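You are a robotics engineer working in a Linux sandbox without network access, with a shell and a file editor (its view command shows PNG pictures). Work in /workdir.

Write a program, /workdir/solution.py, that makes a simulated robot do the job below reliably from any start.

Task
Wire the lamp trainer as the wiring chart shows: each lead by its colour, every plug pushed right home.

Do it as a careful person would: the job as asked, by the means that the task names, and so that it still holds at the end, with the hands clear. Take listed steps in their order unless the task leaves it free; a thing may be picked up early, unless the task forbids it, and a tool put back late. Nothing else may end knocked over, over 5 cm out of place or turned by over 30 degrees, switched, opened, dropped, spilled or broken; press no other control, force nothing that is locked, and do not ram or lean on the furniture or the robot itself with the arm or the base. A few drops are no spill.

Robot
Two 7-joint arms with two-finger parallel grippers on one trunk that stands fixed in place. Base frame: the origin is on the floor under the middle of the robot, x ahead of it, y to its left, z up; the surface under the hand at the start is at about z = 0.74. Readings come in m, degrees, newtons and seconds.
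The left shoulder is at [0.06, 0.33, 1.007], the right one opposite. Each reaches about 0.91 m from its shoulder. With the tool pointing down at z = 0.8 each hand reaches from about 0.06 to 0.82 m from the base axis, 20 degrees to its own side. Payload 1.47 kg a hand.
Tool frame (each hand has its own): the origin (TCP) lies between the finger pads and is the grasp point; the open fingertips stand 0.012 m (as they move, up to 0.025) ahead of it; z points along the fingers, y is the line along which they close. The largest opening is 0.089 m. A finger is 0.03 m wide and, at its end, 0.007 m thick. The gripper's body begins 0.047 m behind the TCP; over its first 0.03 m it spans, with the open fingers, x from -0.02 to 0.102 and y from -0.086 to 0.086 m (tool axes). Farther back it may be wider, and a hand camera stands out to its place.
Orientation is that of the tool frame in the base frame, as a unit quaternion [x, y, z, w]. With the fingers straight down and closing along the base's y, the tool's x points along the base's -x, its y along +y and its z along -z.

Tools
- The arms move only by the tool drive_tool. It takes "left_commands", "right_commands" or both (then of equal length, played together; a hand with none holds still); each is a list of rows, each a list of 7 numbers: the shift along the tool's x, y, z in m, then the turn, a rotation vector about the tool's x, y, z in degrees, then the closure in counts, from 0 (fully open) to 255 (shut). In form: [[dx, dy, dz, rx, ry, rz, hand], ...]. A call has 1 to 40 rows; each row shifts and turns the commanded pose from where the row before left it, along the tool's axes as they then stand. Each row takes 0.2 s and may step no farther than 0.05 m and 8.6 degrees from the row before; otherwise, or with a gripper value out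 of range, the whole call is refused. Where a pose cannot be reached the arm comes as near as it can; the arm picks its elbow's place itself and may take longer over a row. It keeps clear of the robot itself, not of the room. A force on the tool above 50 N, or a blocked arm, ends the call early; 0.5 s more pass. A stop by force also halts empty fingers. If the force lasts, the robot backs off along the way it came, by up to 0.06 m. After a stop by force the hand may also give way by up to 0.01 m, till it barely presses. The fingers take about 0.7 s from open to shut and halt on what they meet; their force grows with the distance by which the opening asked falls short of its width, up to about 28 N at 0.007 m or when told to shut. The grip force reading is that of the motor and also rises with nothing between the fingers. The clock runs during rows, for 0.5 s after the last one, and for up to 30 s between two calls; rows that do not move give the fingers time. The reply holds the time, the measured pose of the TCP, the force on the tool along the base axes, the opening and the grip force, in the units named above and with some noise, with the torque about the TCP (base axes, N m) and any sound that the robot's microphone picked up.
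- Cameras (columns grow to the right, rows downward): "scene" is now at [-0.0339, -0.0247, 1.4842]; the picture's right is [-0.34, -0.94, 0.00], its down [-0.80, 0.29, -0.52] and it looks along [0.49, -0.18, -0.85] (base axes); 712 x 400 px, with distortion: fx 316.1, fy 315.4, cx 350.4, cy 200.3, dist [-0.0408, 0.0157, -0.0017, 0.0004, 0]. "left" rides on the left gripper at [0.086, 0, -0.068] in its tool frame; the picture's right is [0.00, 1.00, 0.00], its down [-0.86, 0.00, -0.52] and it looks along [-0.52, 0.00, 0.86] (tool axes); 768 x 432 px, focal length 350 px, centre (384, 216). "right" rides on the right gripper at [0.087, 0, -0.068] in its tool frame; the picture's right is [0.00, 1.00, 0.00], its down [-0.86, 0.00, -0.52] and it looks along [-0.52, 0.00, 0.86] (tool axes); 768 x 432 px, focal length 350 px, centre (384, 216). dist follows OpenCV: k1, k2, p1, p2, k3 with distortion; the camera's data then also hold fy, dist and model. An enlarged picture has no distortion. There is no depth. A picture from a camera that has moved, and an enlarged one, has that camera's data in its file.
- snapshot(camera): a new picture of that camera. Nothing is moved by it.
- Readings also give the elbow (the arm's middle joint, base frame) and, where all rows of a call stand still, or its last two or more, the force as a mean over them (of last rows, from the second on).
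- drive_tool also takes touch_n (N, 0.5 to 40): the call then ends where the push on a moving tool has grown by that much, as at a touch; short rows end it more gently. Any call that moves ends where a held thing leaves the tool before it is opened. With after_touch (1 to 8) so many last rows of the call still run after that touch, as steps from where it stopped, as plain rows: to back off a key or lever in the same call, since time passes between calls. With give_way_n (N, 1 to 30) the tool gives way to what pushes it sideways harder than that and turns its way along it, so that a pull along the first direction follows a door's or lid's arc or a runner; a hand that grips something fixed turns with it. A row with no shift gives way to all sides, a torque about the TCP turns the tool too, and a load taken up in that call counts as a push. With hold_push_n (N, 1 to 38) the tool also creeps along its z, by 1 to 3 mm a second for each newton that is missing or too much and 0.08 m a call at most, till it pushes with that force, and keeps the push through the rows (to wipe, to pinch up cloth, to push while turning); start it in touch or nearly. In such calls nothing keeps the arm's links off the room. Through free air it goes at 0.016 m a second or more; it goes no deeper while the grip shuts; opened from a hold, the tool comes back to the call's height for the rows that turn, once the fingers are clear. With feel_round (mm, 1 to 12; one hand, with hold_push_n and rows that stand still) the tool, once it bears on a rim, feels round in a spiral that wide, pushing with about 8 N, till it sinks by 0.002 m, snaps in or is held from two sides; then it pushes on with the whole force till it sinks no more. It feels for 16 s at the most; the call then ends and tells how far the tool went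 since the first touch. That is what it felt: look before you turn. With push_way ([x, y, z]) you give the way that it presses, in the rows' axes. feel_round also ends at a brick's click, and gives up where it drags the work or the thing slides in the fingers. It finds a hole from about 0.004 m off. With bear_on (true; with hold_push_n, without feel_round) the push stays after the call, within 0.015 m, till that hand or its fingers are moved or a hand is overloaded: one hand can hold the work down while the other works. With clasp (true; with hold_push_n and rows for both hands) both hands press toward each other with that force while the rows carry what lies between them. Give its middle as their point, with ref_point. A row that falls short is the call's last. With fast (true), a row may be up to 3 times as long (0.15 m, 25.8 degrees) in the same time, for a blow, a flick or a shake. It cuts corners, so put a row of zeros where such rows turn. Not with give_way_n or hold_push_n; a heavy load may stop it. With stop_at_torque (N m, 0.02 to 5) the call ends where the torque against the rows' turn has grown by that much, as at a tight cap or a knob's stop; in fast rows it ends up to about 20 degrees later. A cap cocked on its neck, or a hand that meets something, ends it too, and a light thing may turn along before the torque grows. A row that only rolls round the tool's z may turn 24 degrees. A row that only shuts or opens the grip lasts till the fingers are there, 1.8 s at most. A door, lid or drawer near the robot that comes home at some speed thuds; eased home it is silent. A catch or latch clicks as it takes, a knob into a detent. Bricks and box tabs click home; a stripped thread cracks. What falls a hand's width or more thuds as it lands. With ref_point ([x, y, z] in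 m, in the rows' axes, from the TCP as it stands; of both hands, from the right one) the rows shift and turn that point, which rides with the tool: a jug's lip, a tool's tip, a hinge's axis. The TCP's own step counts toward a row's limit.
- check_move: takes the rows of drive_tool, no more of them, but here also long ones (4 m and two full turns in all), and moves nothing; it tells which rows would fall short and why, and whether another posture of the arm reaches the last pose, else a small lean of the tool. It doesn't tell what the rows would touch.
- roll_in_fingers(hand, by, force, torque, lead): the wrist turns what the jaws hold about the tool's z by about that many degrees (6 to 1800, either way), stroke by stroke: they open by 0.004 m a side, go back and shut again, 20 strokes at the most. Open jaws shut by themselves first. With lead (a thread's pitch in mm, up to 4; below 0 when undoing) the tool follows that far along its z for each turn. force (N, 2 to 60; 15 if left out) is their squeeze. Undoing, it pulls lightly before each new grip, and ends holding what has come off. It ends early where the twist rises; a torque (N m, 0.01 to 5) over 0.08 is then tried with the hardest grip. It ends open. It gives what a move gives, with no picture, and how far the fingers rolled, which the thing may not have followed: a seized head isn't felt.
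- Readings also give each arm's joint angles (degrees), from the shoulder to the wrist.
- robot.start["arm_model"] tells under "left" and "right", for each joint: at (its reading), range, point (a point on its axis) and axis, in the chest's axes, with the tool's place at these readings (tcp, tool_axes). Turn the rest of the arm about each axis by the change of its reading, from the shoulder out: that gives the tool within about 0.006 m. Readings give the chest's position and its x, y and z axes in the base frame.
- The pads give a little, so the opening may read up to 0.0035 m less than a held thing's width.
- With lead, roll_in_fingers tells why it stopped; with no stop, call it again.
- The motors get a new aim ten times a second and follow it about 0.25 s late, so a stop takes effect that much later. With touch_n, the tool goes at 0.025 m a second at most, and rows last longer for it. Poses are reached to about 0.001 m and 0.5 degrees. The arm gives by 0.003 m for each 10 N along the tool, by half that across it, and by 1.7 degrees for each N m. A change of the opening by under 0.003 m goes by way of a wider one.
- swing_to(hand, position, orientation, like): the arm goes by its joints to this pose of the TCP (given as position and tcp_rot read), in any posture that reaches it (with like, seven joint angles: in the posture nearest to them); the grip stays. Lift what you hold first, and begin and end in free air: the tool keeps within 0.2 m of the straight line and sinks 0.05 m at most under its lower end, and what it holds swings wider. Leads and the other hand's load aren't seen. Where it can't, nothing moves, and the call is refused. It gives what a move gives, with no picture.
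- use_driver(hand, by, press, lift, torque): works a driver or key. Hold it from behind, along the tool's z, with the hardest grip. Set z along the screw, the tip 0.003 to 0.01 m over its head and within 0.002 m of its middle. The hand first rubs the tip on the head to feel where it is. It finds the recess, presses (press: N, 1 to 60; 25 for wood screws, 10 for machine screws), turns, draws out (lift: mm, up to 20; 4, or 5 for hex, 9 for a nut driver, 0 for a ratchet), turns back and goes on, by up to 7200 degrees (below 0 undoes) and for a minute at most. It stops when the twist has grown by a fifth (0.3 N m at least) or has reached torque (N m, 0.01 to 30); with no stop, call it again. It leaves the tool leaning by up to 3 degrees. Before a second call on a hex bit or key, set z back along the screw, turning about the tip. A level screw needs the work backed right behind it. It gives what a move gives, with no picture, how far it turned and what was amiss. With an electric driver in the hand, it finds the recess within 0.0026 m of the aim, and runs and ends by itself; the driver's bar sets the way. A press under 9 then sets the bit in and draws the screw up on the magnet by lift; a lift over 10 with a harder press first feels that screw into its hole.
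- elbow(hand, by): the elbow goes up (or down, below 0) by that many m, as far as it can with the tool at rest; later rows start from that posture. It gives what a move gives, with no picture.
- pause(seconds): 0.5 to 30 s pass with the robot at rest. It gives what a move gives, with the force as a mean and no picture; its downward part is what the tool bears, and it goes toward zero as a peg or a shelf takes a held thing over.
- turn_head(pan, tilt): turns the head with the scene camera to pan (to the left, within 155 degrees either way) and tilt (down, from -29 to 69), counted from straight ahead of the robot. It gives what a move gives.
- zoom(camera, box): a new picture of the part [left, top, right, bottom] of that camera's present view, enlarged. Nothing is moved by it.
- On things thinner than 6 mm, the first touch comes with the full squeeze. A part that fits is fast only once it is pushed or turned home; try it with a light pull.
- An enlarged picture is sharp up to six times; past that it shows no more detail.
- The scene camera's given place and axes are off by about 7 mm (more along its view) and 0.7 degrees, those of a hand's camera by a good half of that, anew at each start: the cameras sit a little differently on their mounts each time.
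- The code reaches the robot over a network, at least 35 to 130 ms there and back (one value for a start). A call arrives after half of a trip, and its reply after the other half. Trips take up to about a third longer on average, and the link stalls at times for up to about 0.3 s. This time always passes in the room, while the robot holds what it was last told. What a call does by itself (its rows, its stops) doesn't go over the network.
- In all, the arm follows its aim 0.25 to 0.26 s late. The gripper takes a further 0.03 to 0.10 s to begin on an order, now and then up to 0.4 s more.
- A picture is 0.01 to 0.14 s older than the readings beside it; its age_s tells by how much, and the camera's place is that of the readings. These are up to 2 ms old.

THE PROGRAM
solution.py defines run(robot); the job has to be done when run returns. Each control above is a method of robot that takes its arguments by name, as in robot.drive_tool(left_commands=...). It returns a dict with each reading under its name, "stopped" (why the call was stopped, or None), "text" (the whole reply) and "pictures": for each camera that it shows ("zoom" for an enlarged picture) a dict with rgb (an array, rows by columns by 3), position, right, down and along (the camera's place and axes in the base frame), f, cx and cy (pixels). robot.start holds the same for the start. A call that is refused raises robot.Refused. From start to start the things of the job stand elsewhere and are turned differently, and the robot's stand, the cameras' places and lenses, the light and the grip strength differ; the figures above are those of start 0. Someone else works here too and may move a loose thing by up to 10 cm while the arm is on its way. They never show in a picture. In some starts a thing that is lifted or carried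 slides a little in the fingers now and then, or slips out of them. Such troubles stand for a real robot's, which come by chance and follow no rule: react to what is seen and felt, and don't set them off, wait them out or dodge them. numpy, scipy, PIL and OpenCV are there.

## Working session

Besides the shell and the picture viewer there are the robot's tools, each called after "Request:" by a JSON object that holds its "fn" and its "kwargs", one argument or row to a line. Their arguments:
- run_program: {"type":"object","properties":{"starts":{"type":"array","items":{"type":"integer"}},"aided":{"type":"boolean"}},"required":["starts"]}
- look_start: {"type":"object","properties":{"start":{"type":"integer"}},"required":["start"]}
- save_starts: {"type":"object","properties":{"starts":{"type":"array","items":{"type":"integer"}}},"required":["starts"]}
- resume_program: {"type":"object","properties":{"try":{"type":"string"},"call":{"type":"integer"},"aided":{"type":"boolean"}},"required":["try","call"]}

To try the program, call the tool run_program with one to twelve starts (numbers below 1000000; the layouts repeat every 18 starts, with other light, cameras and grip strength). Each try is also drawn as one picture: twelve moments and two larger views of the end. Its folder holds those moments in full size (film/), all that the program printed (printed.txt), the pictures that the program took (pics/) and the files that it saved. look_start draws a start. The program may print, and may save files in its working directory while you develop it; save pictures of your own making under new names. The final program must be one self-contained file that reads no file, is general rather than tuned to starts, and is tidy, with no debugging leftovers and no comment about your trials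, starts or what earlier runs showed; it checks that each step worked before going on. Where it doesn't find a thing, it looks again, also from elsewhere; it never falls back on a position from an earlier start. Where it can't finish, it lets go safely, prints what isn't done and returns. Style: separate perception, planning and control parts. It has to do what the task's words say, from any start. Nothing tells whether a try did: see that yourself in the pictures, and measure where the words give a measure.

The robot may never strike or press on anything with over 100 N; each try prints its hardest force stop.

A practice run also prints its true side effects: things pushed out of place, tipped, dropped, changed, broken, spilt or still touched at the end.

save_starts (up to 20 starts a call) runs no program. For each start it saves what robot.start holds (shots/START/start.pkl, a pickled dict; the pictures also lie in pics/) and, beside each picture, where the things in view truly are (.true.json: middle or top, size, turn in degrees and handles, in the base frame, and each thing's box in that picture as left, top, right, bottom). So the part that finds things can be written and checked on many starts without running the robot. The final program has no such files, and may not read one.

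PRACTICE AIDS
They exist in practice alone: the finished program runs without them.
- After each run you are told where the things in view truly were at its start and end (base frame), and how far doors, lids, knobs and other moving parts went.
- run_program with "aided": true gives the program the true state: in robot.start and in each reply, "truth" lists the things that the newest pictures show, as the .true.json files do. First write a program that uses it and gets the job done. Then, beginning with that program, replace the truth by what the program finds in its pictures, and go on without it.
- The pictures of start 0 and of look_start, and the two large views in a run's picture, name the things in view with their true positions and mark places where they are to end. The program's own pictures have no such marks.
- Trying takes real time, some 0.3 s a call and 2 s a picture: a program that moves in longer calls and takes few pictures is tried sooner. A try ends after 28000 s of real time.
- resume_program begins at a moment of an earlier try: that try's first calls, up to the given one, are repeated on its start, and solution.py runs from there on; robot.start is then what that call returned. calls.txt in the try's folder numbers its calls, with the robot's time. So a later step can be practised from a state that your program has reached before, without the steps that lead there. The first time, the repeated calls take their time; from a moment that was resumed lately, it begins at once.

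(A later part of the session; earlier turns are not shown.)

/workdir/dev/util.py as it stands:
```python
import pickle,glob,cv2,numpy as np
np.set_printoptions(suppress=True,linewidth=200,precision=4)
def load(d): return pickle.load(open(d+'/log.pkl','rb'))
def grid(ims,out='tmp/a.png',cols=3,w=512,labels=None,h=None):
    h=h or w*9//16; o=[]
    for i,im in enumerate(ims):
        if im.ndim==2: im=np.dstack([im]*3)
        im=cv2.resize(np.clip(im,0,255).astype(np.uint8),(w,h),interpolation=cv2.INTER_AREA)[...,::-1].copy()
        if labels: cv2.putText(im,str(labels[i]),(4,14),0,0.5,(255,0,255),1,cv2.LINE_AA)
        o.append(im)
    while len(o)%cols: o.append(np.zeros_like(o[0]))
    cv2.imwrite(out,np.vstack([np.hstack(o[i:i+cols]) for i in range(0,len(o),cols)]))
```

View /workdir/tmp/a.png

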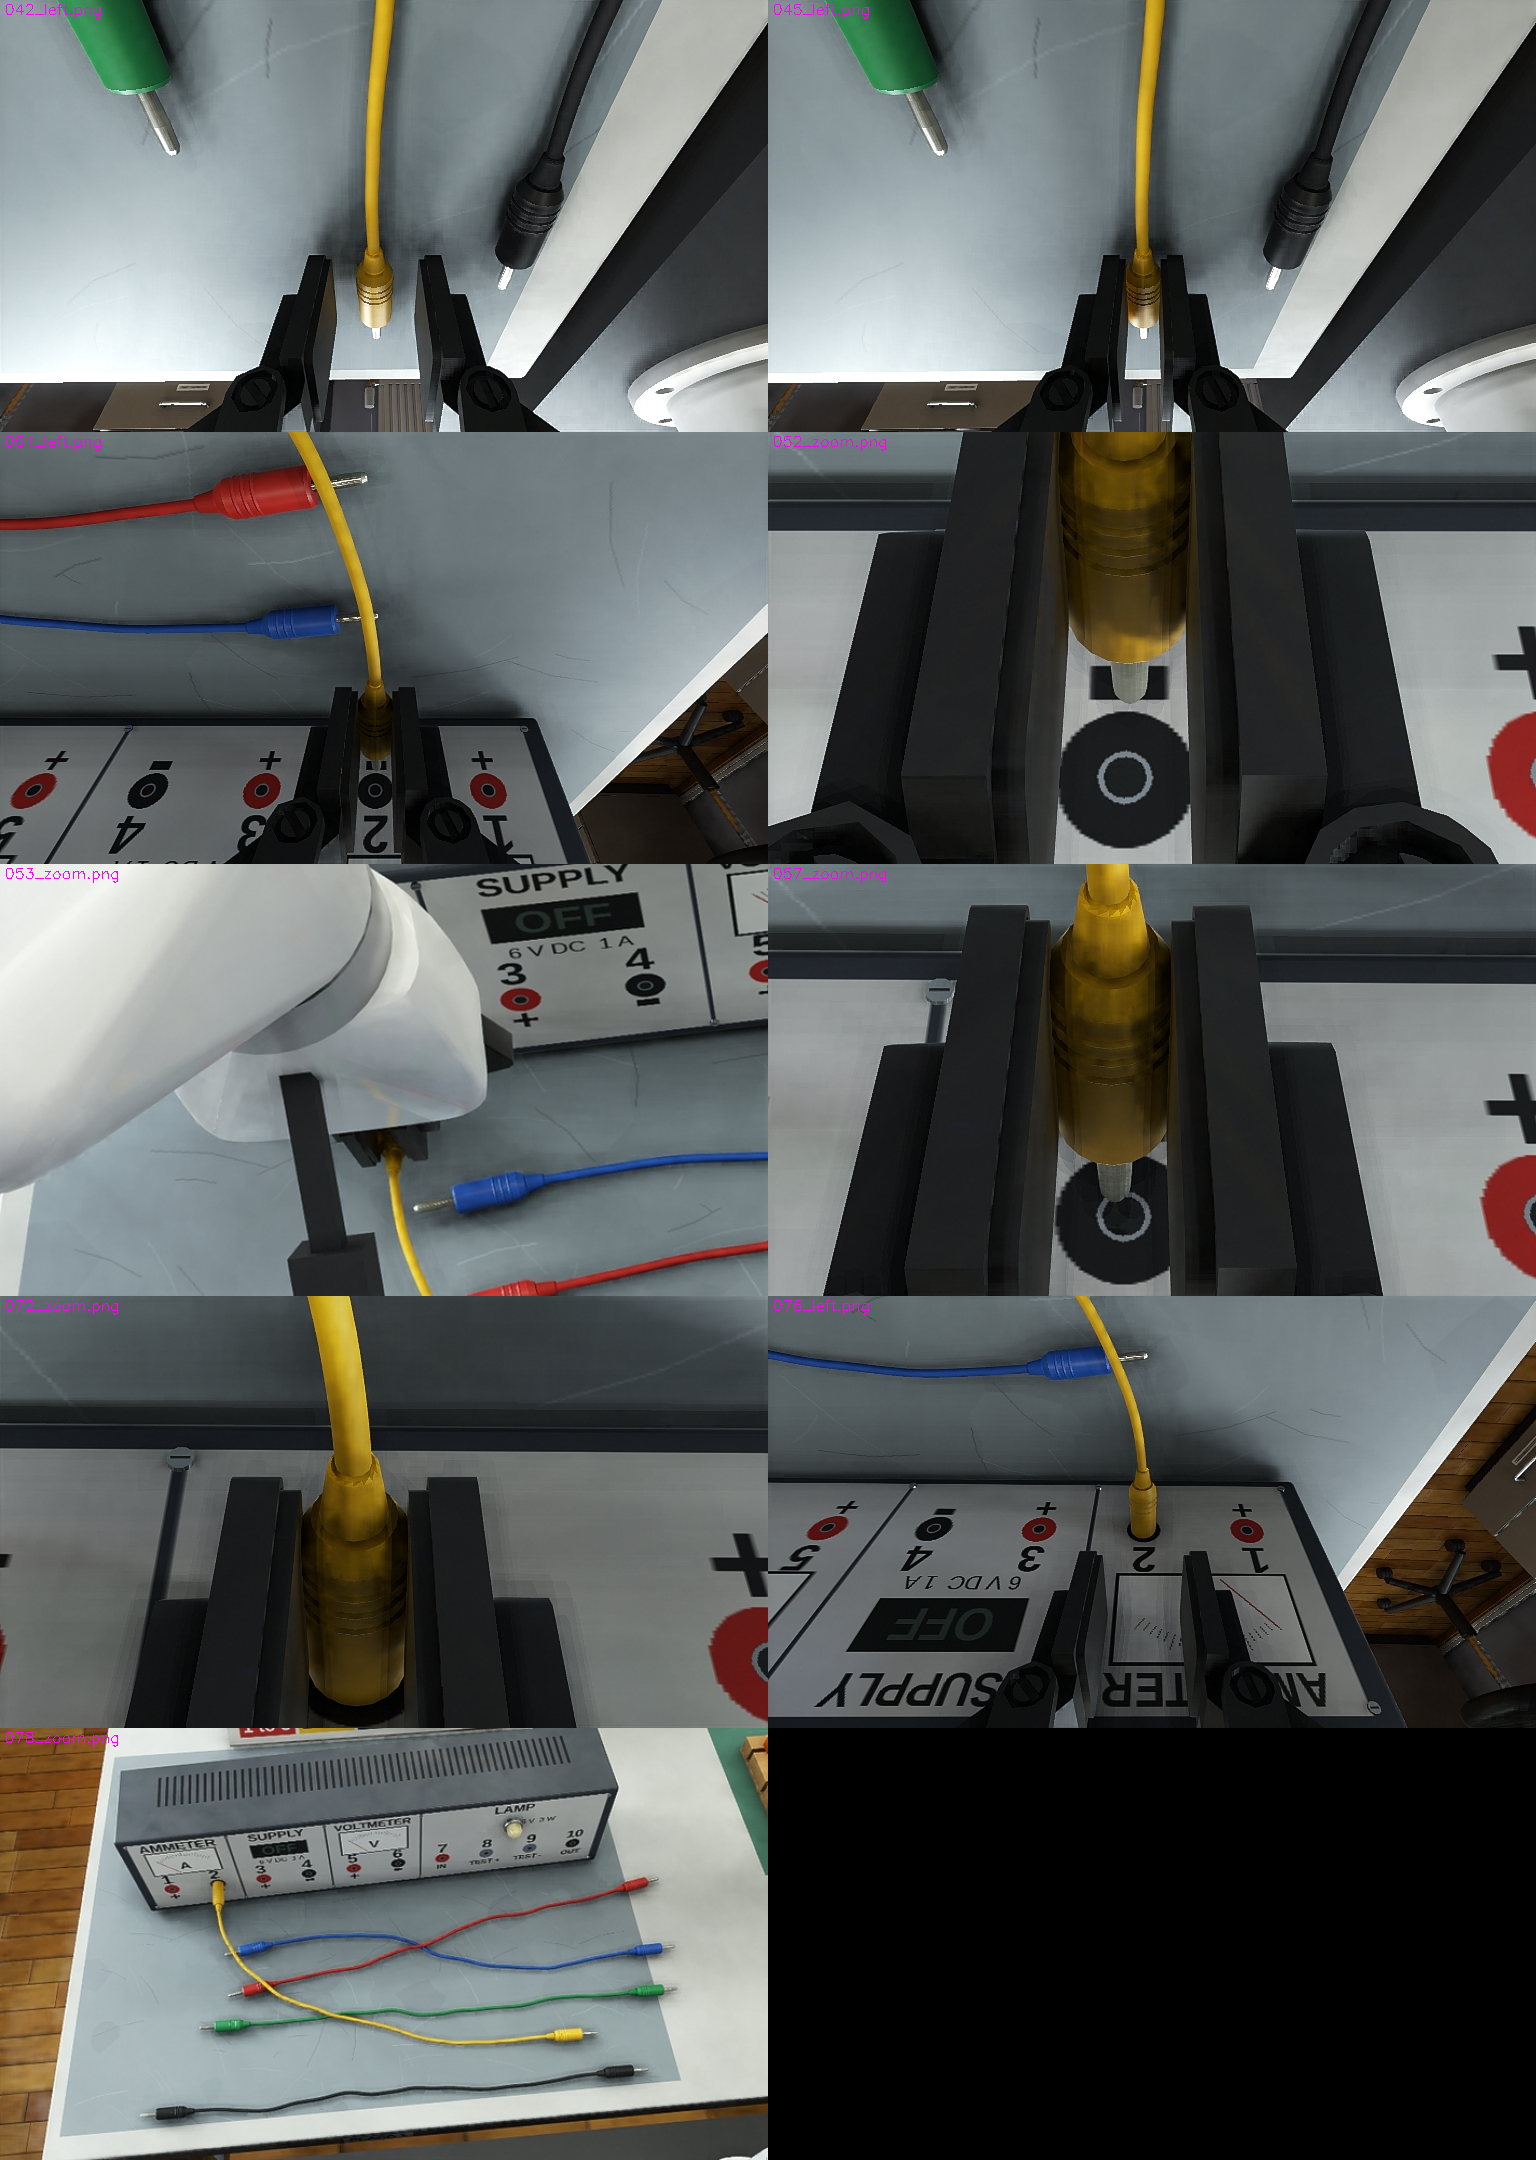

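View /workdir/tmp/b.png

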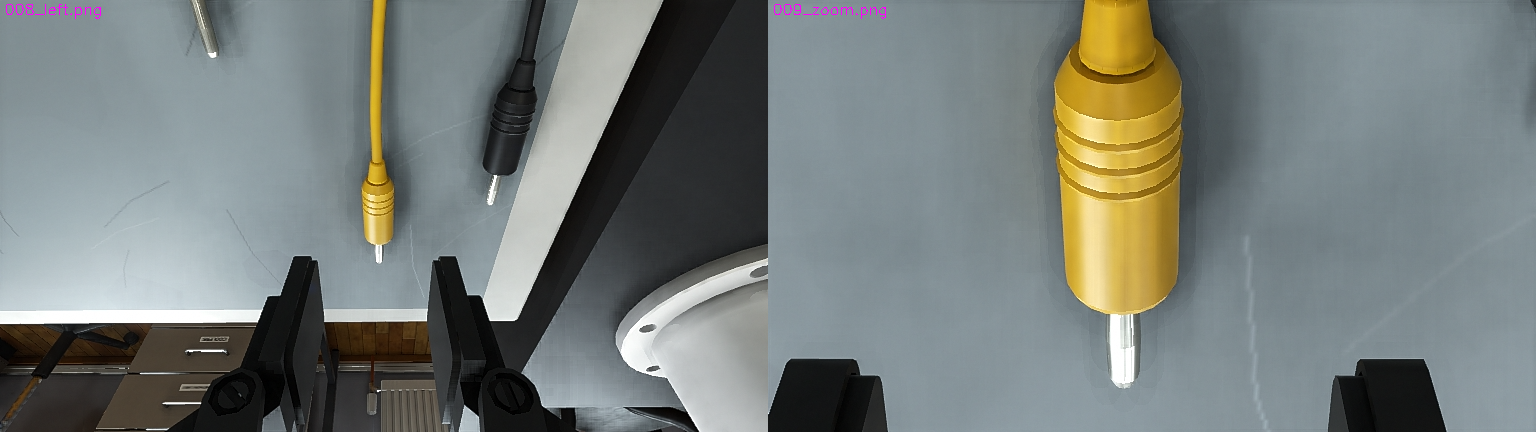

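```bash
cd /workdir; cat > py <<'EOF'
#!/bin/bash
cd /workdir; PYTHONPATH=$PYTHONPATH:/workdir/dev python3 "$@"
EOF
chmod +x py; rm tmp/a.png tmp/b.png; ./py -c "
from util import *
D=sorted(glob.glob('runs/008_*')); L=[load(d) for d in D]
grid([l[i]['pic']['rgb'] for l in L[:5] for i in (0,1,2)],'tmp/a.png',labels=[d for d in D for i in range(3)])
grid([l[i]['pic']['rgb'] for l in L[:4] for i in (8,9,15)],'tmp/b.png',labels=[d for d in D for i in range(3)])
for s in range(18):
    d=pickle.load(open(f'shots/{s}/start.pkl','rb')); print(s,np.round(d['left_joint angles']).astype(int),np.round(d['right_joint angles']).astype(int))
"
```

```text
0 [  42  -14    5   99    1   95 -132] [  75  -46  -39  119  -27   99 -139]
1 [  36  -24  -15  118   -6   85 -157] [  79  -33  -45  116  -22   88 -140]
2 [  84  -40  -47  120  -28   90 -135] [  58  -22  -20  109   -7   91 -140]
3 [  68  -34  -26  113  -14   98 -137] [  72  -16  -41  114  -10   78 -145]
4 [  82  -51  -42  122  -32   99 -133] [  47  -18  -10  119   -3   79 -142]
5 [-40 -28  24 126  11  80 160] [  24    6   14   83   -1   91 -143]
6 [  74  -38  -41  118  -24   92 -141] [   7    6   24   95   -2   80 -148]
7 [  65  -41  -41  124  -25   90 -148] [  45  -14   -8   99   -2   94 -142]
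8 [  40  -17   -4  108   -1   89 -144] [  62  -33  -24  122  -13   88 -138]
9 [  63  -13  -32  114   -7   78 -148] [  80  -32  -45  117  -22   87 -139]
10 [  76  -34  -44  122  -23   84 -140] [  35  -10    4  105    1   85 -141]
11 [  73  -40  -38  116  -24   97 -142] [  36  -11    3  112    0   79 -141]
12 [  82  -45  -45  123  -30   92 -134] [  46  -16   -8  112   -2   84 -142]
13 [  66  -40  -26  121  -16   95 -136] [  38  -12    0  110    0   82 -142]
14 [  66  -43  -25  118  -17  102 -136] [  44  -13   -5  106   -1   87 -141]
15 [  64  -24  -25  121  -10   82 -138] [  68  -31  -28  116  -14   92 -136]
16 [  51  -18  -13  116   -4   81 -141] [  75  -41  -43  126  -26   87 -139]
17 [  78  -34  -44  119  -23   87 -139] [  42  -12   -4   99   -1   93 -142]
```

View /workdir/tmp/a.png

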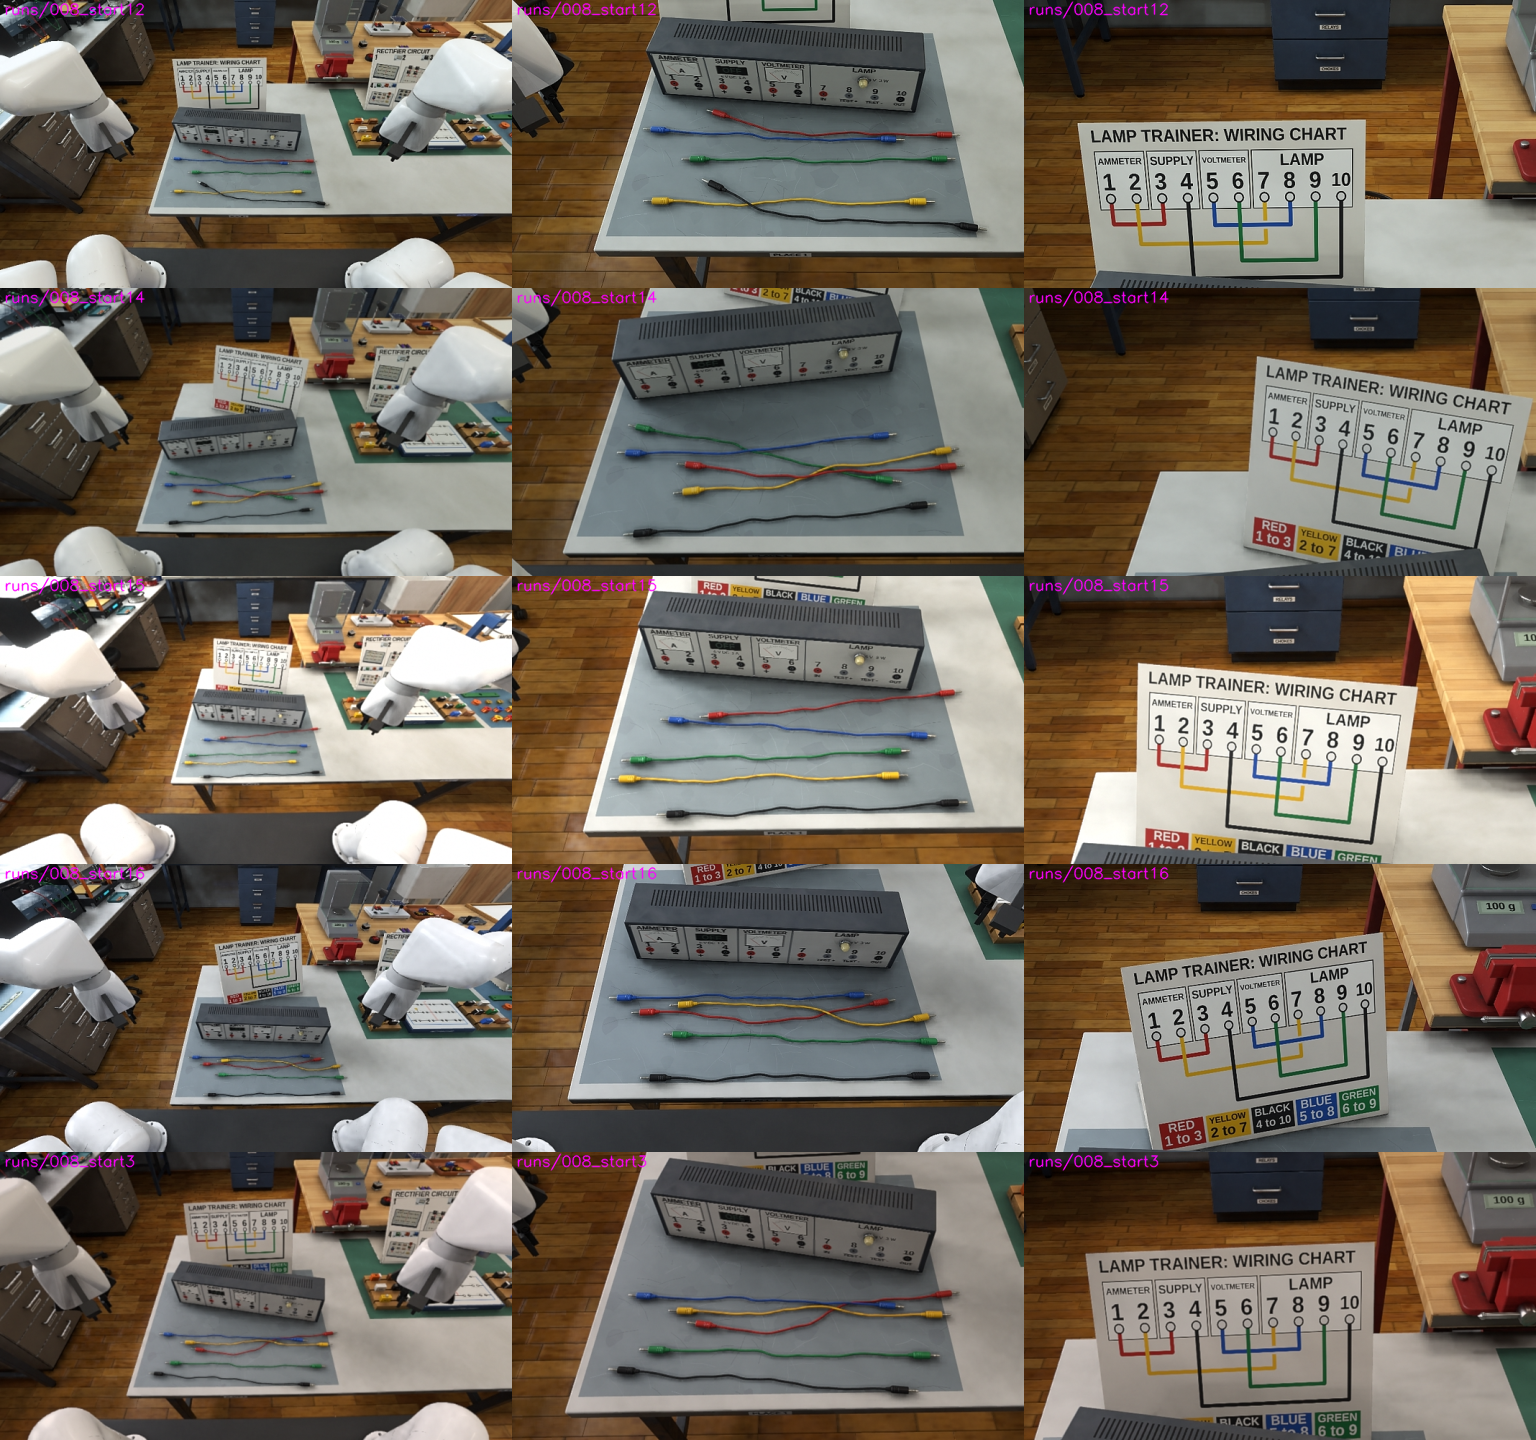

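View /workdir/tmp/b.png

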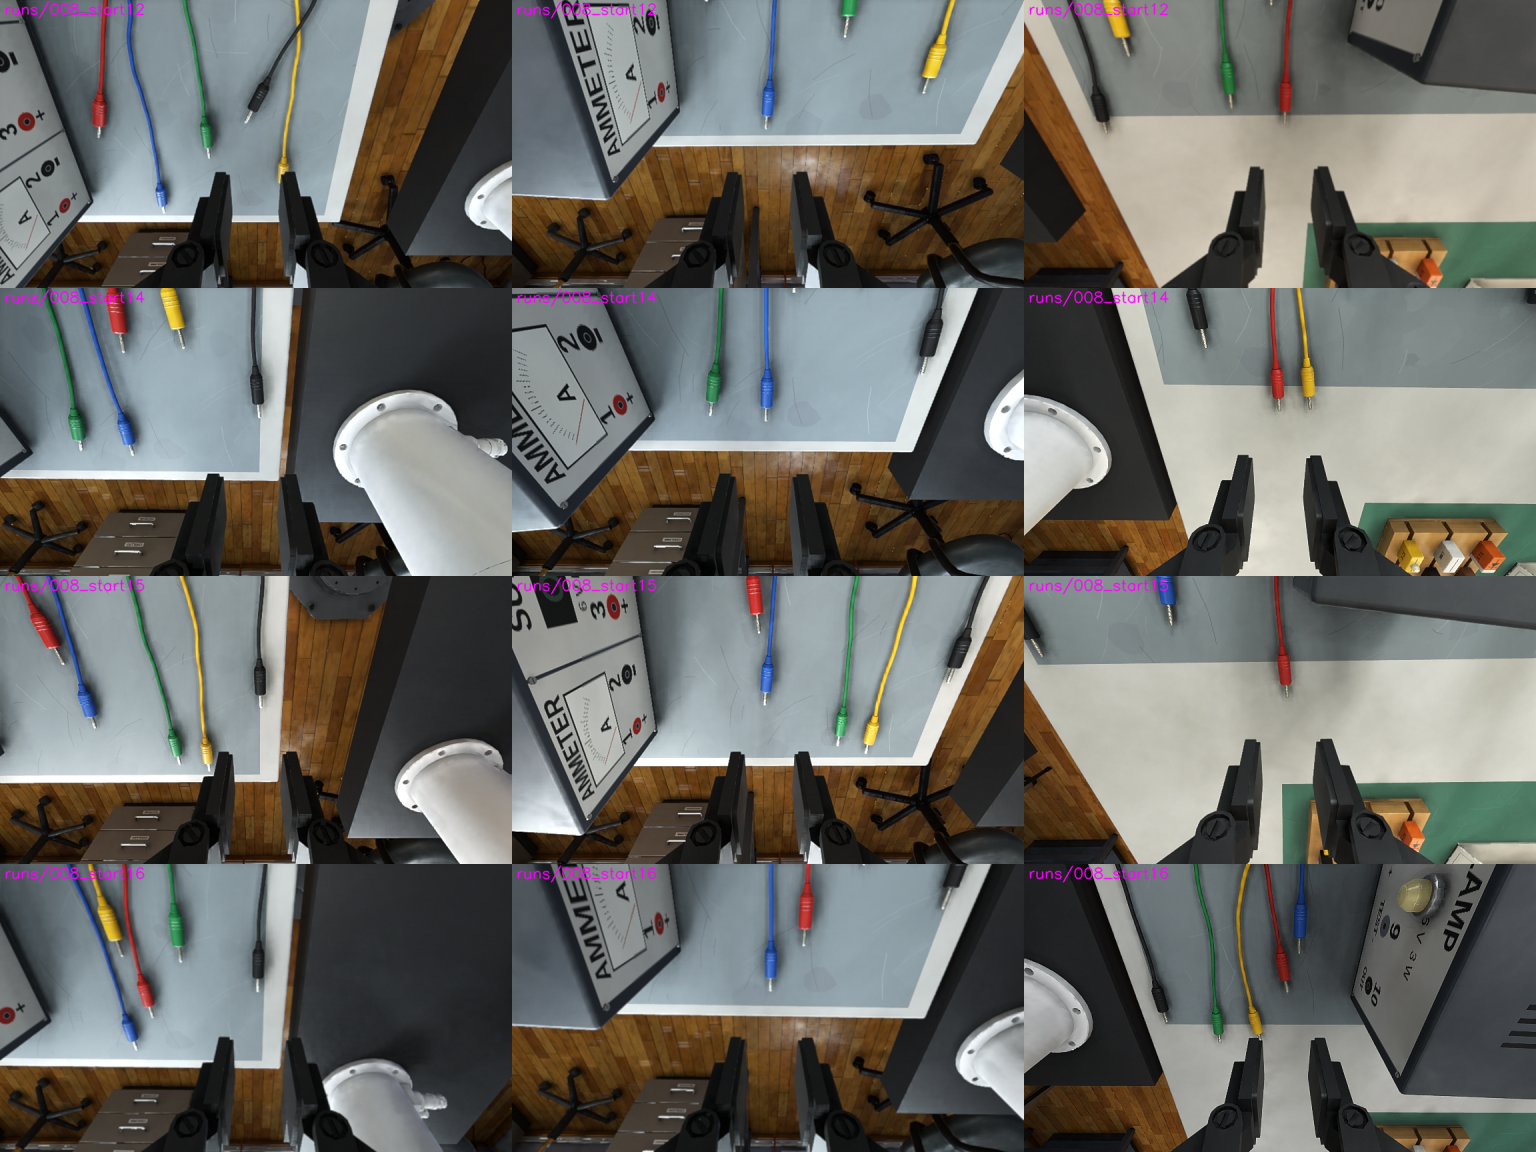

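```bash
cd /workdir && ls -la . dev runs && cat dev/lib0.py && cat dev/e4.py && cat dev/util.py
```

```text
.:
total 44
drwxr-xr-x  8 agent agent 4096 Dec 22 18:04 .
drwxr-xr-x 22 root  root  4096 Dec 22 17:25 ..
drwxr-xr-x  2 agent agent 4096 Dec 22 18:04 dev
drwxr-xr-x  2 agent agent 4096 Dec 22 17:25 pics
-rwxr-xr-x  1 agent agent   74 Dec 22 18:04 py
drwxr-xr-x 16 agent agent 4096 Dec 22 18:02 runs
drwxr-xr-x 20 agent agent 4096 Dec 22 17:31 shots
-rw-r--r--  1 agent agent 5110 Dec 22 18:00 solution.py
drwxr-xr-x  3 agent agent 4096 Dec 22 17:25 start0
drwxr-xr-x  2 agent agent 4096 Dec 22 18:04 tmp

dev:
total 44
drwxr-xr-x 2 agent agent 4096 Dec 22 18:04 .
drwxr-xr-x 8 agent agent 4096 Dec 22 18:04 ..
-rw-r--r-- 1 agent agent 1305 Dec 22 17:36 e1.py
-rw-r--r-- 1 agent agent 1848 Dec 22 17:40 e2.py
-rw-r--r-- 1 agent agent 2830 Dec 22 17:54 e3.py
-rw-r--r-- 1 agent agent 2021 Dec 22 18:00 e4.py
-rw-r--r-- 1 agent agent 3089 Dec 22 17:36 lib0.py
-rw-r--r-- 1 agent agent 2032 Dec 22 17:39 m1.py
-rw-r--r-- 1 agent agent 3846 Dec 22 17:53 m2.py
-rw-r--r-- 1 agent agent  881 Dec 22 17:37 mont.py
-rw-r--r-- 1 agent agent  677 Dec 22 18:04 util.py

runs:
total 64
drwxr-xr-x 16 agent agent 4096 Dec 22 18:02 .
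drwxr-xr-x  8 agent agent 4096 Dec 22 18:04 ..
drwxr-xr-x  3 agent agent 4096 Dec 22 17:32 002_start1
drwxr-xr-x  4 agent agent 4096 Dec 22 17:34 003_start2
drwxr-xr-x  4 agent agent 4096 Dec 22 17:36 004_start2
drwxr-xr-x  4 agent agent 4096 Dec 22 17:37 005_start2
drwxr-xr-x  4 agent agent 4096 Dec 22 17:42 006_start2
drwxr-xr-x  4 agent agent 4096 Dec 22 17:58 007_start2
drwxr-xr-x  4 agent agent 4096 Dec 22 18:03 008_start12
drwxr-xr-x  4 agent agent 4096 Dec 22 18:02 008_start14
drwxr-xr-x  4 agent agent 4096 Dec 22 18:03 008_start15
drwxr-xr-x  4 agent agent 4096 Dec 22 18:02 008_start16
drwxr-xr-x  4 agent agent 4096 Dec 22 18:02 008_start3
drwxr-xr-x  4 agent agent 4096 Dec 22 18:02 008_start4
drwxr-xr-x  4 agent agent 4096 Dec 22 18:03 008_start5
drwxr-xr-x  4 agent agent 4096 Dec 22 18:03 008_start9
import numpy as np, cv2, pickle, time
from scipy.spatial.transform import Rotation as Rot

def orient(heading, tilt, roll=0.0):
    h=np.radians(heading); t=np.radians(tilt)
    f=np.array([np.cos(h),np.sin(h),0]); u=np.array([0,0,1.])
    z=f*np.sin(t)-u*np.cos(t); x=-f*np.cos(t)-u*np.sin(t); y=np.cross(z,x)
    R=np.c_[x,y,z]
    return Rot.from_rotvec(f*np.radians(roll)).as_matrix()@R

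class Bot:
    def __init__(s,robot):
        s.r=robot; s.last=robot.start; s.grip={'left':0,'right':0}; s.log=[]
        s.truth=robot.start.get('truth')
    def pose(s,h):
        return np.array(s.last[h+'_position']), Rot.from_quat(s.last[h+'_tcp_rot']).as_matrix()
    def rows(s,p0,R0,p1,R1,g,step=0.04,ang=8.0):
        rv=Rot.from_matrix(R0.T@R1).as_rotvec()
        n=max(1,int(np.ceil(max(np.linalg.norm(p1-p0)/step,np.degrees(np.linalg.norm(rv))/ang))))
        out=[];R=R0
        for i in range(n):
            d=R.T@(p1-p0)/n
            out.append([*map(float,d),*map(float,np.degrees(rv)/n),int(g)])
            R=R@Rot.from_rotvec(rv/n).as_matrix()
        return out
    def drive(s,h,rows,**kw):
        for i in range(0,len(rows),40):
            r=s.r.drive_tool(**{h+'_commands':rows[i:i+40]},**kw); s.last=r
            if r['stopped']: print('STOP',h,r['stopped']); break
        s.grip[h]=rows[-1][6]
        return r
    def go(s,h,p,R=None,g=None,step=0.04,ang=8.0,**kw):
        p0,R0=s.pose(h)
        if R is None: R=R0
        if g is None: g=s.grip[h]
        r=s.drive(h,s.rows(p0,R0,np.array(p,float),R,g,step,ang),**kw)
        q,Q=s.pose(h)
        print('go',h,np.round(p,4),'err',np.round((q-p)*1000,1),np.round(np.degrees(Rot.from_matrix(Q@R.T).as_rotvec()),2),'F',r[h+'_force'],'w',r[h+'_width'],'J',r[h+'_joint angles'],'t',r['clock'])
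        return r
    def extra(s,r):
        std=('clock','left_','right_','chest','head pan')
        return [l for l in r['text'].split('\n') if not l.startswith(std)]
    def snap(s,c,box=None,tag=''):
        r=s.r.snapshot(camera=c) if box is None else s.r.zoom(camera=c,box=[float(b) for b in box])
        p=r['pictures'][c if box is None else 'zoom']
        if 'truth' in r: s.truth=r['truth']
        s.log.append(dict(cam=c,tag=tag,box=box,pic=p,state={k:v for k,v in s.last.items() if k not in('pictures','text')},truth=r.get('truth')))
        return p
    def look(s,c,P,half,tag=''):
        if c=='scene': cam=s.r.start['pictures']['scene']; pos=cam['position'];A=np.array([cam['right'],cam['down'],cam['along']]); f,cx,cy=cam['f'],cam['cx'],cam['cy']
        else:
            p,R=s.pose(c); pos=p+R@[0.086,0,-0.068]; A=np.array([R@[0,1,0],R@[-0.8563,0,-0.5165],R@[-0.5165,0,0.8563]]); f,cx,cy=350,384,216
        q=A@(np.array(P)-pos); u=cx+f*q[0]/q[2]; v=cy+f*q[1]/q[2]; w=f*half/q[2]
        W,H=(712,400) if c=='scene' else (768,432)
        w=min(w,W/2-1); u=np.clip(u,w,W-w); v=np.clip(v,w*9/16+.01,H-w*9/16-.01)
        return s.snap(c,[u-w,v-w*9/16,u+w,v+w*9/16],tag)
    def save(s):
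        pickle.dump(s.log,open('log.pkl','wb'))
def things(t,name): return [x for x in t if x['name']==name]
def run(robot):
    b=Bot(robot); T=b.truth
    tr=things(T,'lamp trainer')[0]; yaw=tr['yaw']+90
    f=np.array([np.cos(np.radians(yaw)),np.sin(np.radians(yaw)),0]); l=np.cross([0,0,1],f)
    O=np.array(tr['centre'])-f*0.0424; O[2]=0.785
    park={'left':([0.33,0.36,1.05],orient(40,0)),'right':([0.33,-0.36,1.05],orient(-40,0))}
    try:
        rr={h:b.rows(*b.pose(h),np.array(park[h][0]),park[h][1],180) for h in park}
        n=max(map(len,rr.values()))
        b.last=robot.drive_tool(**{h+'_commands':rr[h]+[[0,0,0,0,0,0,180]]*(n-len(rr[h])) for h in rr}); b.grip={'left':180,'right':180}
        r=robot.turn_head(pan=0,tilt=50); print(r['text'],list(r['pictures']))
        p=b.snap('scene',tag='scene'); robot.start['pictures']['scene']=p
        b.look('scene',O-f*0.12,0.45,'mat')
        b.look('scene',O+f*0.25+[0,0,0.2],0.35,'chart')
        for h,s in (('left',1),('right',-1)):
            for lat,hd,t,ro,d,z in [(0.0,0,25,0,0.17,0.10),(0.03,40,8,0,0.13,0.08),(0.0,10,-10,-18,0.10,0.10),(-0.03,-30,15,15,0.12,0.07),(0.05,0,12,0,0.07,0.045)]:
                c=np.array([np.cos(np.radians(yaw+hd*s)),np.sin(np.radians(yaw+hd*s)),0])
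                b.go(h,O+l*lat*s-c*d+[0,0,z],orient(yaw+hd*s,t,ro*s),step=0.049,ang=8.5)
                b.snap(h,tag='cal')
            for col in (('black','blue') if h=='left' else ('red','green')):
                P=np.array(max(things(T,col+' test plug'),key=lambda x:x['centre'][1]*s)['centre'])
                if h=='left' and col=='black':
                    p0,R0=b.pose(h); R1=orient(90,12)
                    rows=b.rows(p0,R0,P+[0,0,0.15],R1,180,0.3,45)+b.rows(P+[0,0,0.15],R1,P+[0,-0.01,0.023],R1,180,0.3,45)
                    print('check',P,robot.check_move(left_commands=rows)['text'])
                p0,R0=b.pose(h); b.go(h,[p0[0]-0.02,p0[1],0.90],step=0.049)
                b.go(h,[P[0],P[1],0.90],orient(90*s,0),step=0.049,ang=8.5)
                b.snap(h,tag='hover '+col)
            b.go(h,*park[h],step=0.049,ang=8.5)
    finally: b.save()
import pickle,glob,cv2,numpy as np
np.set_printoptions(suppress=True,linewidth=200,precision=4)
def load(d): return pickle.load(open(d+'/log.pkl','rb'))
def grid(ims,out='tmp/a.png',cols=3,w=512,labels=None,h=None):
    h=h or w*9//16; o=[]
    for i,im in enumerate(ims):
        if im.ndim==2: im=np.dstack([im]*3)
        im=cv2.resize(np.clip(im,0,255).astype(np.uint8),(w,h),interpolation=cv2.INTER_AREA)[...,::-1].copy()
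        if labels: cv2.putText(im,str(labels[i]),(4,14),0,0.5,(255,0,255),1,cv2.LINE_AA)
        o.append(im)
    while len(o)%cols: o.append(np.zeros_like(o[0]))
    cv2.imwrite(out,np.vstack([np.hstack(o[i:i+cols]) for i in range(0,len(o),cols)]))
```

```bash
cd /workdir && cat dev/m2.py && cat dev/e3.py && cat shots/0/*.true.json 2>/dev/null | head -50; ls shots/0 shots/0/pics
```

```text
import pickle,numpy as np,cv2
from scipy.optimize import least_squares
from scipy.spatial.transform import Rotation as Rot
np.set_printoptions(suppress=True,linewidth=200)
L=[l for l in pickle.load(open('runs/006_start2/log.pkl','rb')) if l['tag']=='cal']
obs={0:{1:(594,314),3:(423,314),4:(335,314),7:(69,314)},1:{7:(108,234),5:(292,301),4:(361,326),3:(419,347),2:(469,366)},2:{2:(481,307),3:(407,325),4:(341,341),5:(283,356)},3:{1:(629,354),3:(488,354),4:(416,354),5:(345,354),6:(272,354)},
4:{1:(582,263),3:(466,264),4:(408,264),5:(349,264),6:(291,264),7:(232,265),10:(53,265)},5:{7:(411,290),6:(476,290),4:(606,290),3:(672,290)},6:{3:(706,125),4:(598,186),5:(514,234),6:(447,272),7:(392,304)},7:{10:(225,245),7:(409,330),6:(453,350),5:(490,367)}}
def proj(p,X,e):
    A=np.array([p['right'],p['down'],p['along']]); q=((X-p['position'])@A.T-e[:3])@Rot.from_rotvec(e[3:6]).as_matrix().T
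    f=p['f']*(1+e[6])
    return np.stack([p['cx']+f*q[...,0]/q[...,2],p['cy']+f*q[...,1]/q[...,2]],-1)
def sock(x,k):
    f=np.array([np.cos(x[3]),np.sin(x[3]),0]);l=np.cross([0,0,1],f)
    return x[:3]+l*x[4]*(5.5-k),l
O=[(i,k,u+.5,v+.5) for i,d in obs.items() for k,(u,v) in d.items()]
def res(x):
    r=[proj(L[i]['pic'],sock(x,k)[0],x[5:])-[u,v] for i,k,u,v in O]
    return np.r_[np.ravel(r),x[5:8]/0.004*.1,x[8:11]/0.007*.1,x[11]/0.01*.1]
x=np.r_[0.48,0,0.78,0.05,0.05,np.zeros(7)]
for it in range(3):
    s=least_squares(res,x,x_scale=0.01); x=s.x; print(np.round(x,4),np.sqrt(np.mean(s.fun**2)))
    N=[]
    for i,k,u,v in O:
        X,l=sock(x,k); a=np.arange(-60,61)*0.0002
        G=X+a[None,:,None]*l+a[:,None,None]*np.array([0,0,1.])
        uv=proj(L[i]['pic'],G,x[5:])+(np.array([u,v])-proj(L[i]['pic'],X,x[5:]))-.5
        g=cv2.remap(L[i]['pic']['rgb'][...,1].astype(np.float32),uv[...,0].astype(np.float32),uv[...,1].astype(np.float32),cv2.INTER_CUBIC)
        m=(g<(np.percentile(g,85)+np.percentile(g,15))/2).astype(np.uint8)
        m=cv2.morphologyEx(m,cv2.MORPH_OPEN,cv2.getStructuringElement(cv2.MORPH_ELLIPSE,(13,13)))
        cs,_=cv2.findContours(m,cv2.RETR_EXTERNAL,cv2.CHAIN_APPROX_NONE); c=max(cs,key=cv2.contourArea)
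        e=cv2.fitEllipse(c)
        q=[cv2.getRectSubPix(uv[...,j].astype(np.float32),(1,1),e[0])[0,0]+.5 for j in (0,1)]
        N.append((i,k,*q))
        if it==2: print(i,k,np.round(np.array(e[1])*.2,1),np.round(proj(L[i]['pic'],X,x[5:])-q,2))
    O=N
def tri(views):
    s=least_squares(lambda X:np.ravel([proj(L[i]['pic'],X,x[5:])-np.array(uv)-.5 for i,uv in views]),[0.4,0,0.8]);
    X=s.x; f=np.array([np.cos(x[3]),np.sin(x[3]),0]);l=np.cross([0,0,1],f)
    return np.round(X,4),np.round([(X-x[:3])@f,(X-x[:3])@l,X[2]-x[2]],4),np.round(s.fun,1)
print('bulb',tri([(3,(21,404)),(4,(119,325)),(5,(299,342)),(6,(308,401)),(7,(329,356))]))
print('blue tip',tri([(0,(529,182)),(2,(442,192)),(3,(554,243)),(4,(554,187)),(5,(763,191))]))
print('red tip',tri([(0,(562,88)),(2,(405,124)),(3,(563,175)),(4,(587,145))]))
print('corner',tri([(0,(620,261)),(2,(595,226)),(3,(640,320)),(4,(608,222))]))
print('corner',tri([(4,(33,224)),(5,(192,251)),(7,(194,179))]))
# rectified panel
f=np.array([np.cos(x[3]),np.sin(x[3]),0]);l=np.cross([0,0,1],f)
a=np.arange(-700,701)*0.0004;b=np.arange(-250,130)*0.0004
G=x[:3]-a[None,:,None]*l-b[:,None,None]*np.array([0,0,1.])
uv=(proj(L[4]['pic'],G,x[5:])-.5).astype(np.float32)
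im=cv2.remap(L[4]['pic']['rgb'],uv[...,0],uv[...,1],cv2.INTER_CUBIC)
a=np.arange(-400,400)*0.0001;b=np.arange(-100,100)*0.0001
d=np.array([-0.005,0.025,0]);d/=np.linalg.norm(d);n=np.cross([0,0,1],d)
G=np.array([0.347,0.136,0.746])+a[None,:,None]*d+b[:,None,None]*n
uv=(proj(L[0]['pic'],G,x[5:])-.5).astype(np.float32)
im2=cv2.remap(L[0]['pic']['rgb'],uv[...,0],uv[...,1],cv2.INTER_CUBIC)
out=np.zeros((600,1401,3),np.uint8);out[:380]=im;out[400:,:800]=im2
cv2.imwrite('tmp/a.png',out[...,::-1])
def run(robot):
    b=Bot(robot); T=b.truth
    yaw=np.degrees(0.0465)
    f=np.array([np.cos(np.radians(yaw)),np.sin(np.radians(yaw)),0]); l=np.cross([0,0,1],f)
    O=np.array([0.4697,-0.0096,0.7853]); sock=lambda k:O+l*0.051*(5.5-k)
    def show(r,h='left'):
        print('   ',r['clock'],r[h+'_position'],r[h+'_tcp_rot'],'F',r[h+'_force'],r.get(h+'_mean force'),'w',r[h+'_width'],r[h+'_grip_force'],[x for x in b.extra(r) if 'allow' not in x])
    def rel(d,h='left',n=0,**kw):
        p,R=b.pose(h); g=b.grip[h]
        r=b.drive(h,[[*map(float,R.T@np.array(d)),0,0,0,g]]+[[0,0,0,0,0,0,g]]*n,**kw); show(r,h); return r
    def plug(name,side):
        ps=[x for x in things(b.truth,name+' test plug')]
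        print([ (x['centre'],x['tilt']) for x in ps])
    try:
        b.go('right',[0.35,-0.4,1.1],orient(-10,0))
        t=12
        R=orient(90,t); face=np.array([0.26,0.252+0.011,0.746]); d=np.array([0,1.,0])
        tcp=face-d*(0.003+0.015*np.cos(np.radians(t))+0.0254*np.sin(np.radians(t))); tcp[2]=0.741+0.0254*np.cos(np.radians(t))+0.015*np.sin(np.radians(t))
        off=R.T@(face-tcp); print(off)
        b.go('left',tcp+[0,0,0.12],R,g=175)
        b.go('left',tcp+[0,0,0.02],R,g=175)
        print('fine test')
        for dd in [(0,0,0),(0,0,0)]+[(0.0005,0,0)]*4+[(-0.0005,0,0)]*4+[(0,0.0005,0)]*3+[(0,-0.0005,0)]*3+[(0,0,0.0005)]*3+[(0,0,-0.0005)]*3+[(0.01,0,0),(-0.01,0,0),(0,0.01,0),(0,-0.01,0),(0,0,0.01),(0,0,-0.01)]:
            print(dd,end=''); rel(dd,n=3)
        b.go('left',tcp,R,g=175,step=0.005); rel((0,0,0),n=2)
        b.snap('left')
        r=b.drive('left',[[0,0,0,0,0,0,255]]*3); show(r)
        p,Rm=b.pose('left'); off=Rm.T@(face-p); off[1]=0; print(off)
        b.snap('left')
        b.go('left',tcp+[0,0,0.07],R,step=0.02); show(b.last)
        R2=orient(yaw,t)
        b.go('left',sock(2)-f*0.04-R2@off+[0,0,0.02],R2,step=0.02,ang=6); show(b.last)
        b.go('left',sock(2)-f*0.036-R2@off,R2,step=0.01); rel((0,0,0),n=2)
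        b.snap('left'); plug('yellow',0); b.look('left',sock(2)-f*0.03,0.04); b.look('scene',sock(2)-f*0.03,0.15)
        b.go('left',sock(2)-f*0.020-R2@off,R2,step=0.01); rel((0,0,0),n=2)
        print('face',b.pose('left')[0]+b.pose('left')[1]@off-sock(2))
        b.look('left',sock(2)-f*0.03,0.04)
        for i in range(12):
            r=rel(f*0.002,n=2)
            e=b.pose('left')[0]+b.pose('left')[1]@off-sock(2); print('face',np.round([e@f,e@l,e[2]],4))
            if np.linalg.norm(r['left_force'])>22: break
        b.look('left',sock(2)-f*0.03,0.04); plug('yellow',0)
        r=b.drive('left',[[0,0,0,0,0,0,180]]*3); show(r)
        b.go('left',b.pose('left')[0]+[0,0,0.05]-f*0.01)
        b.snap('left'); plug('yellow',0)
        b.go('left',[0.3,0.35,1.1],orient(0,0))
        b.look('scene',O-f*0.1,0.4); plug('yellow',0)
    finally: b.save()
shots/0:
pics
start.pkl

shots/0/pics:
000_left.json
000_left.png
000_left.true.json
000_right.json
000_right.png
000_right.true.json
000_scene.json
000_scene.png
000_scene.true.json
```

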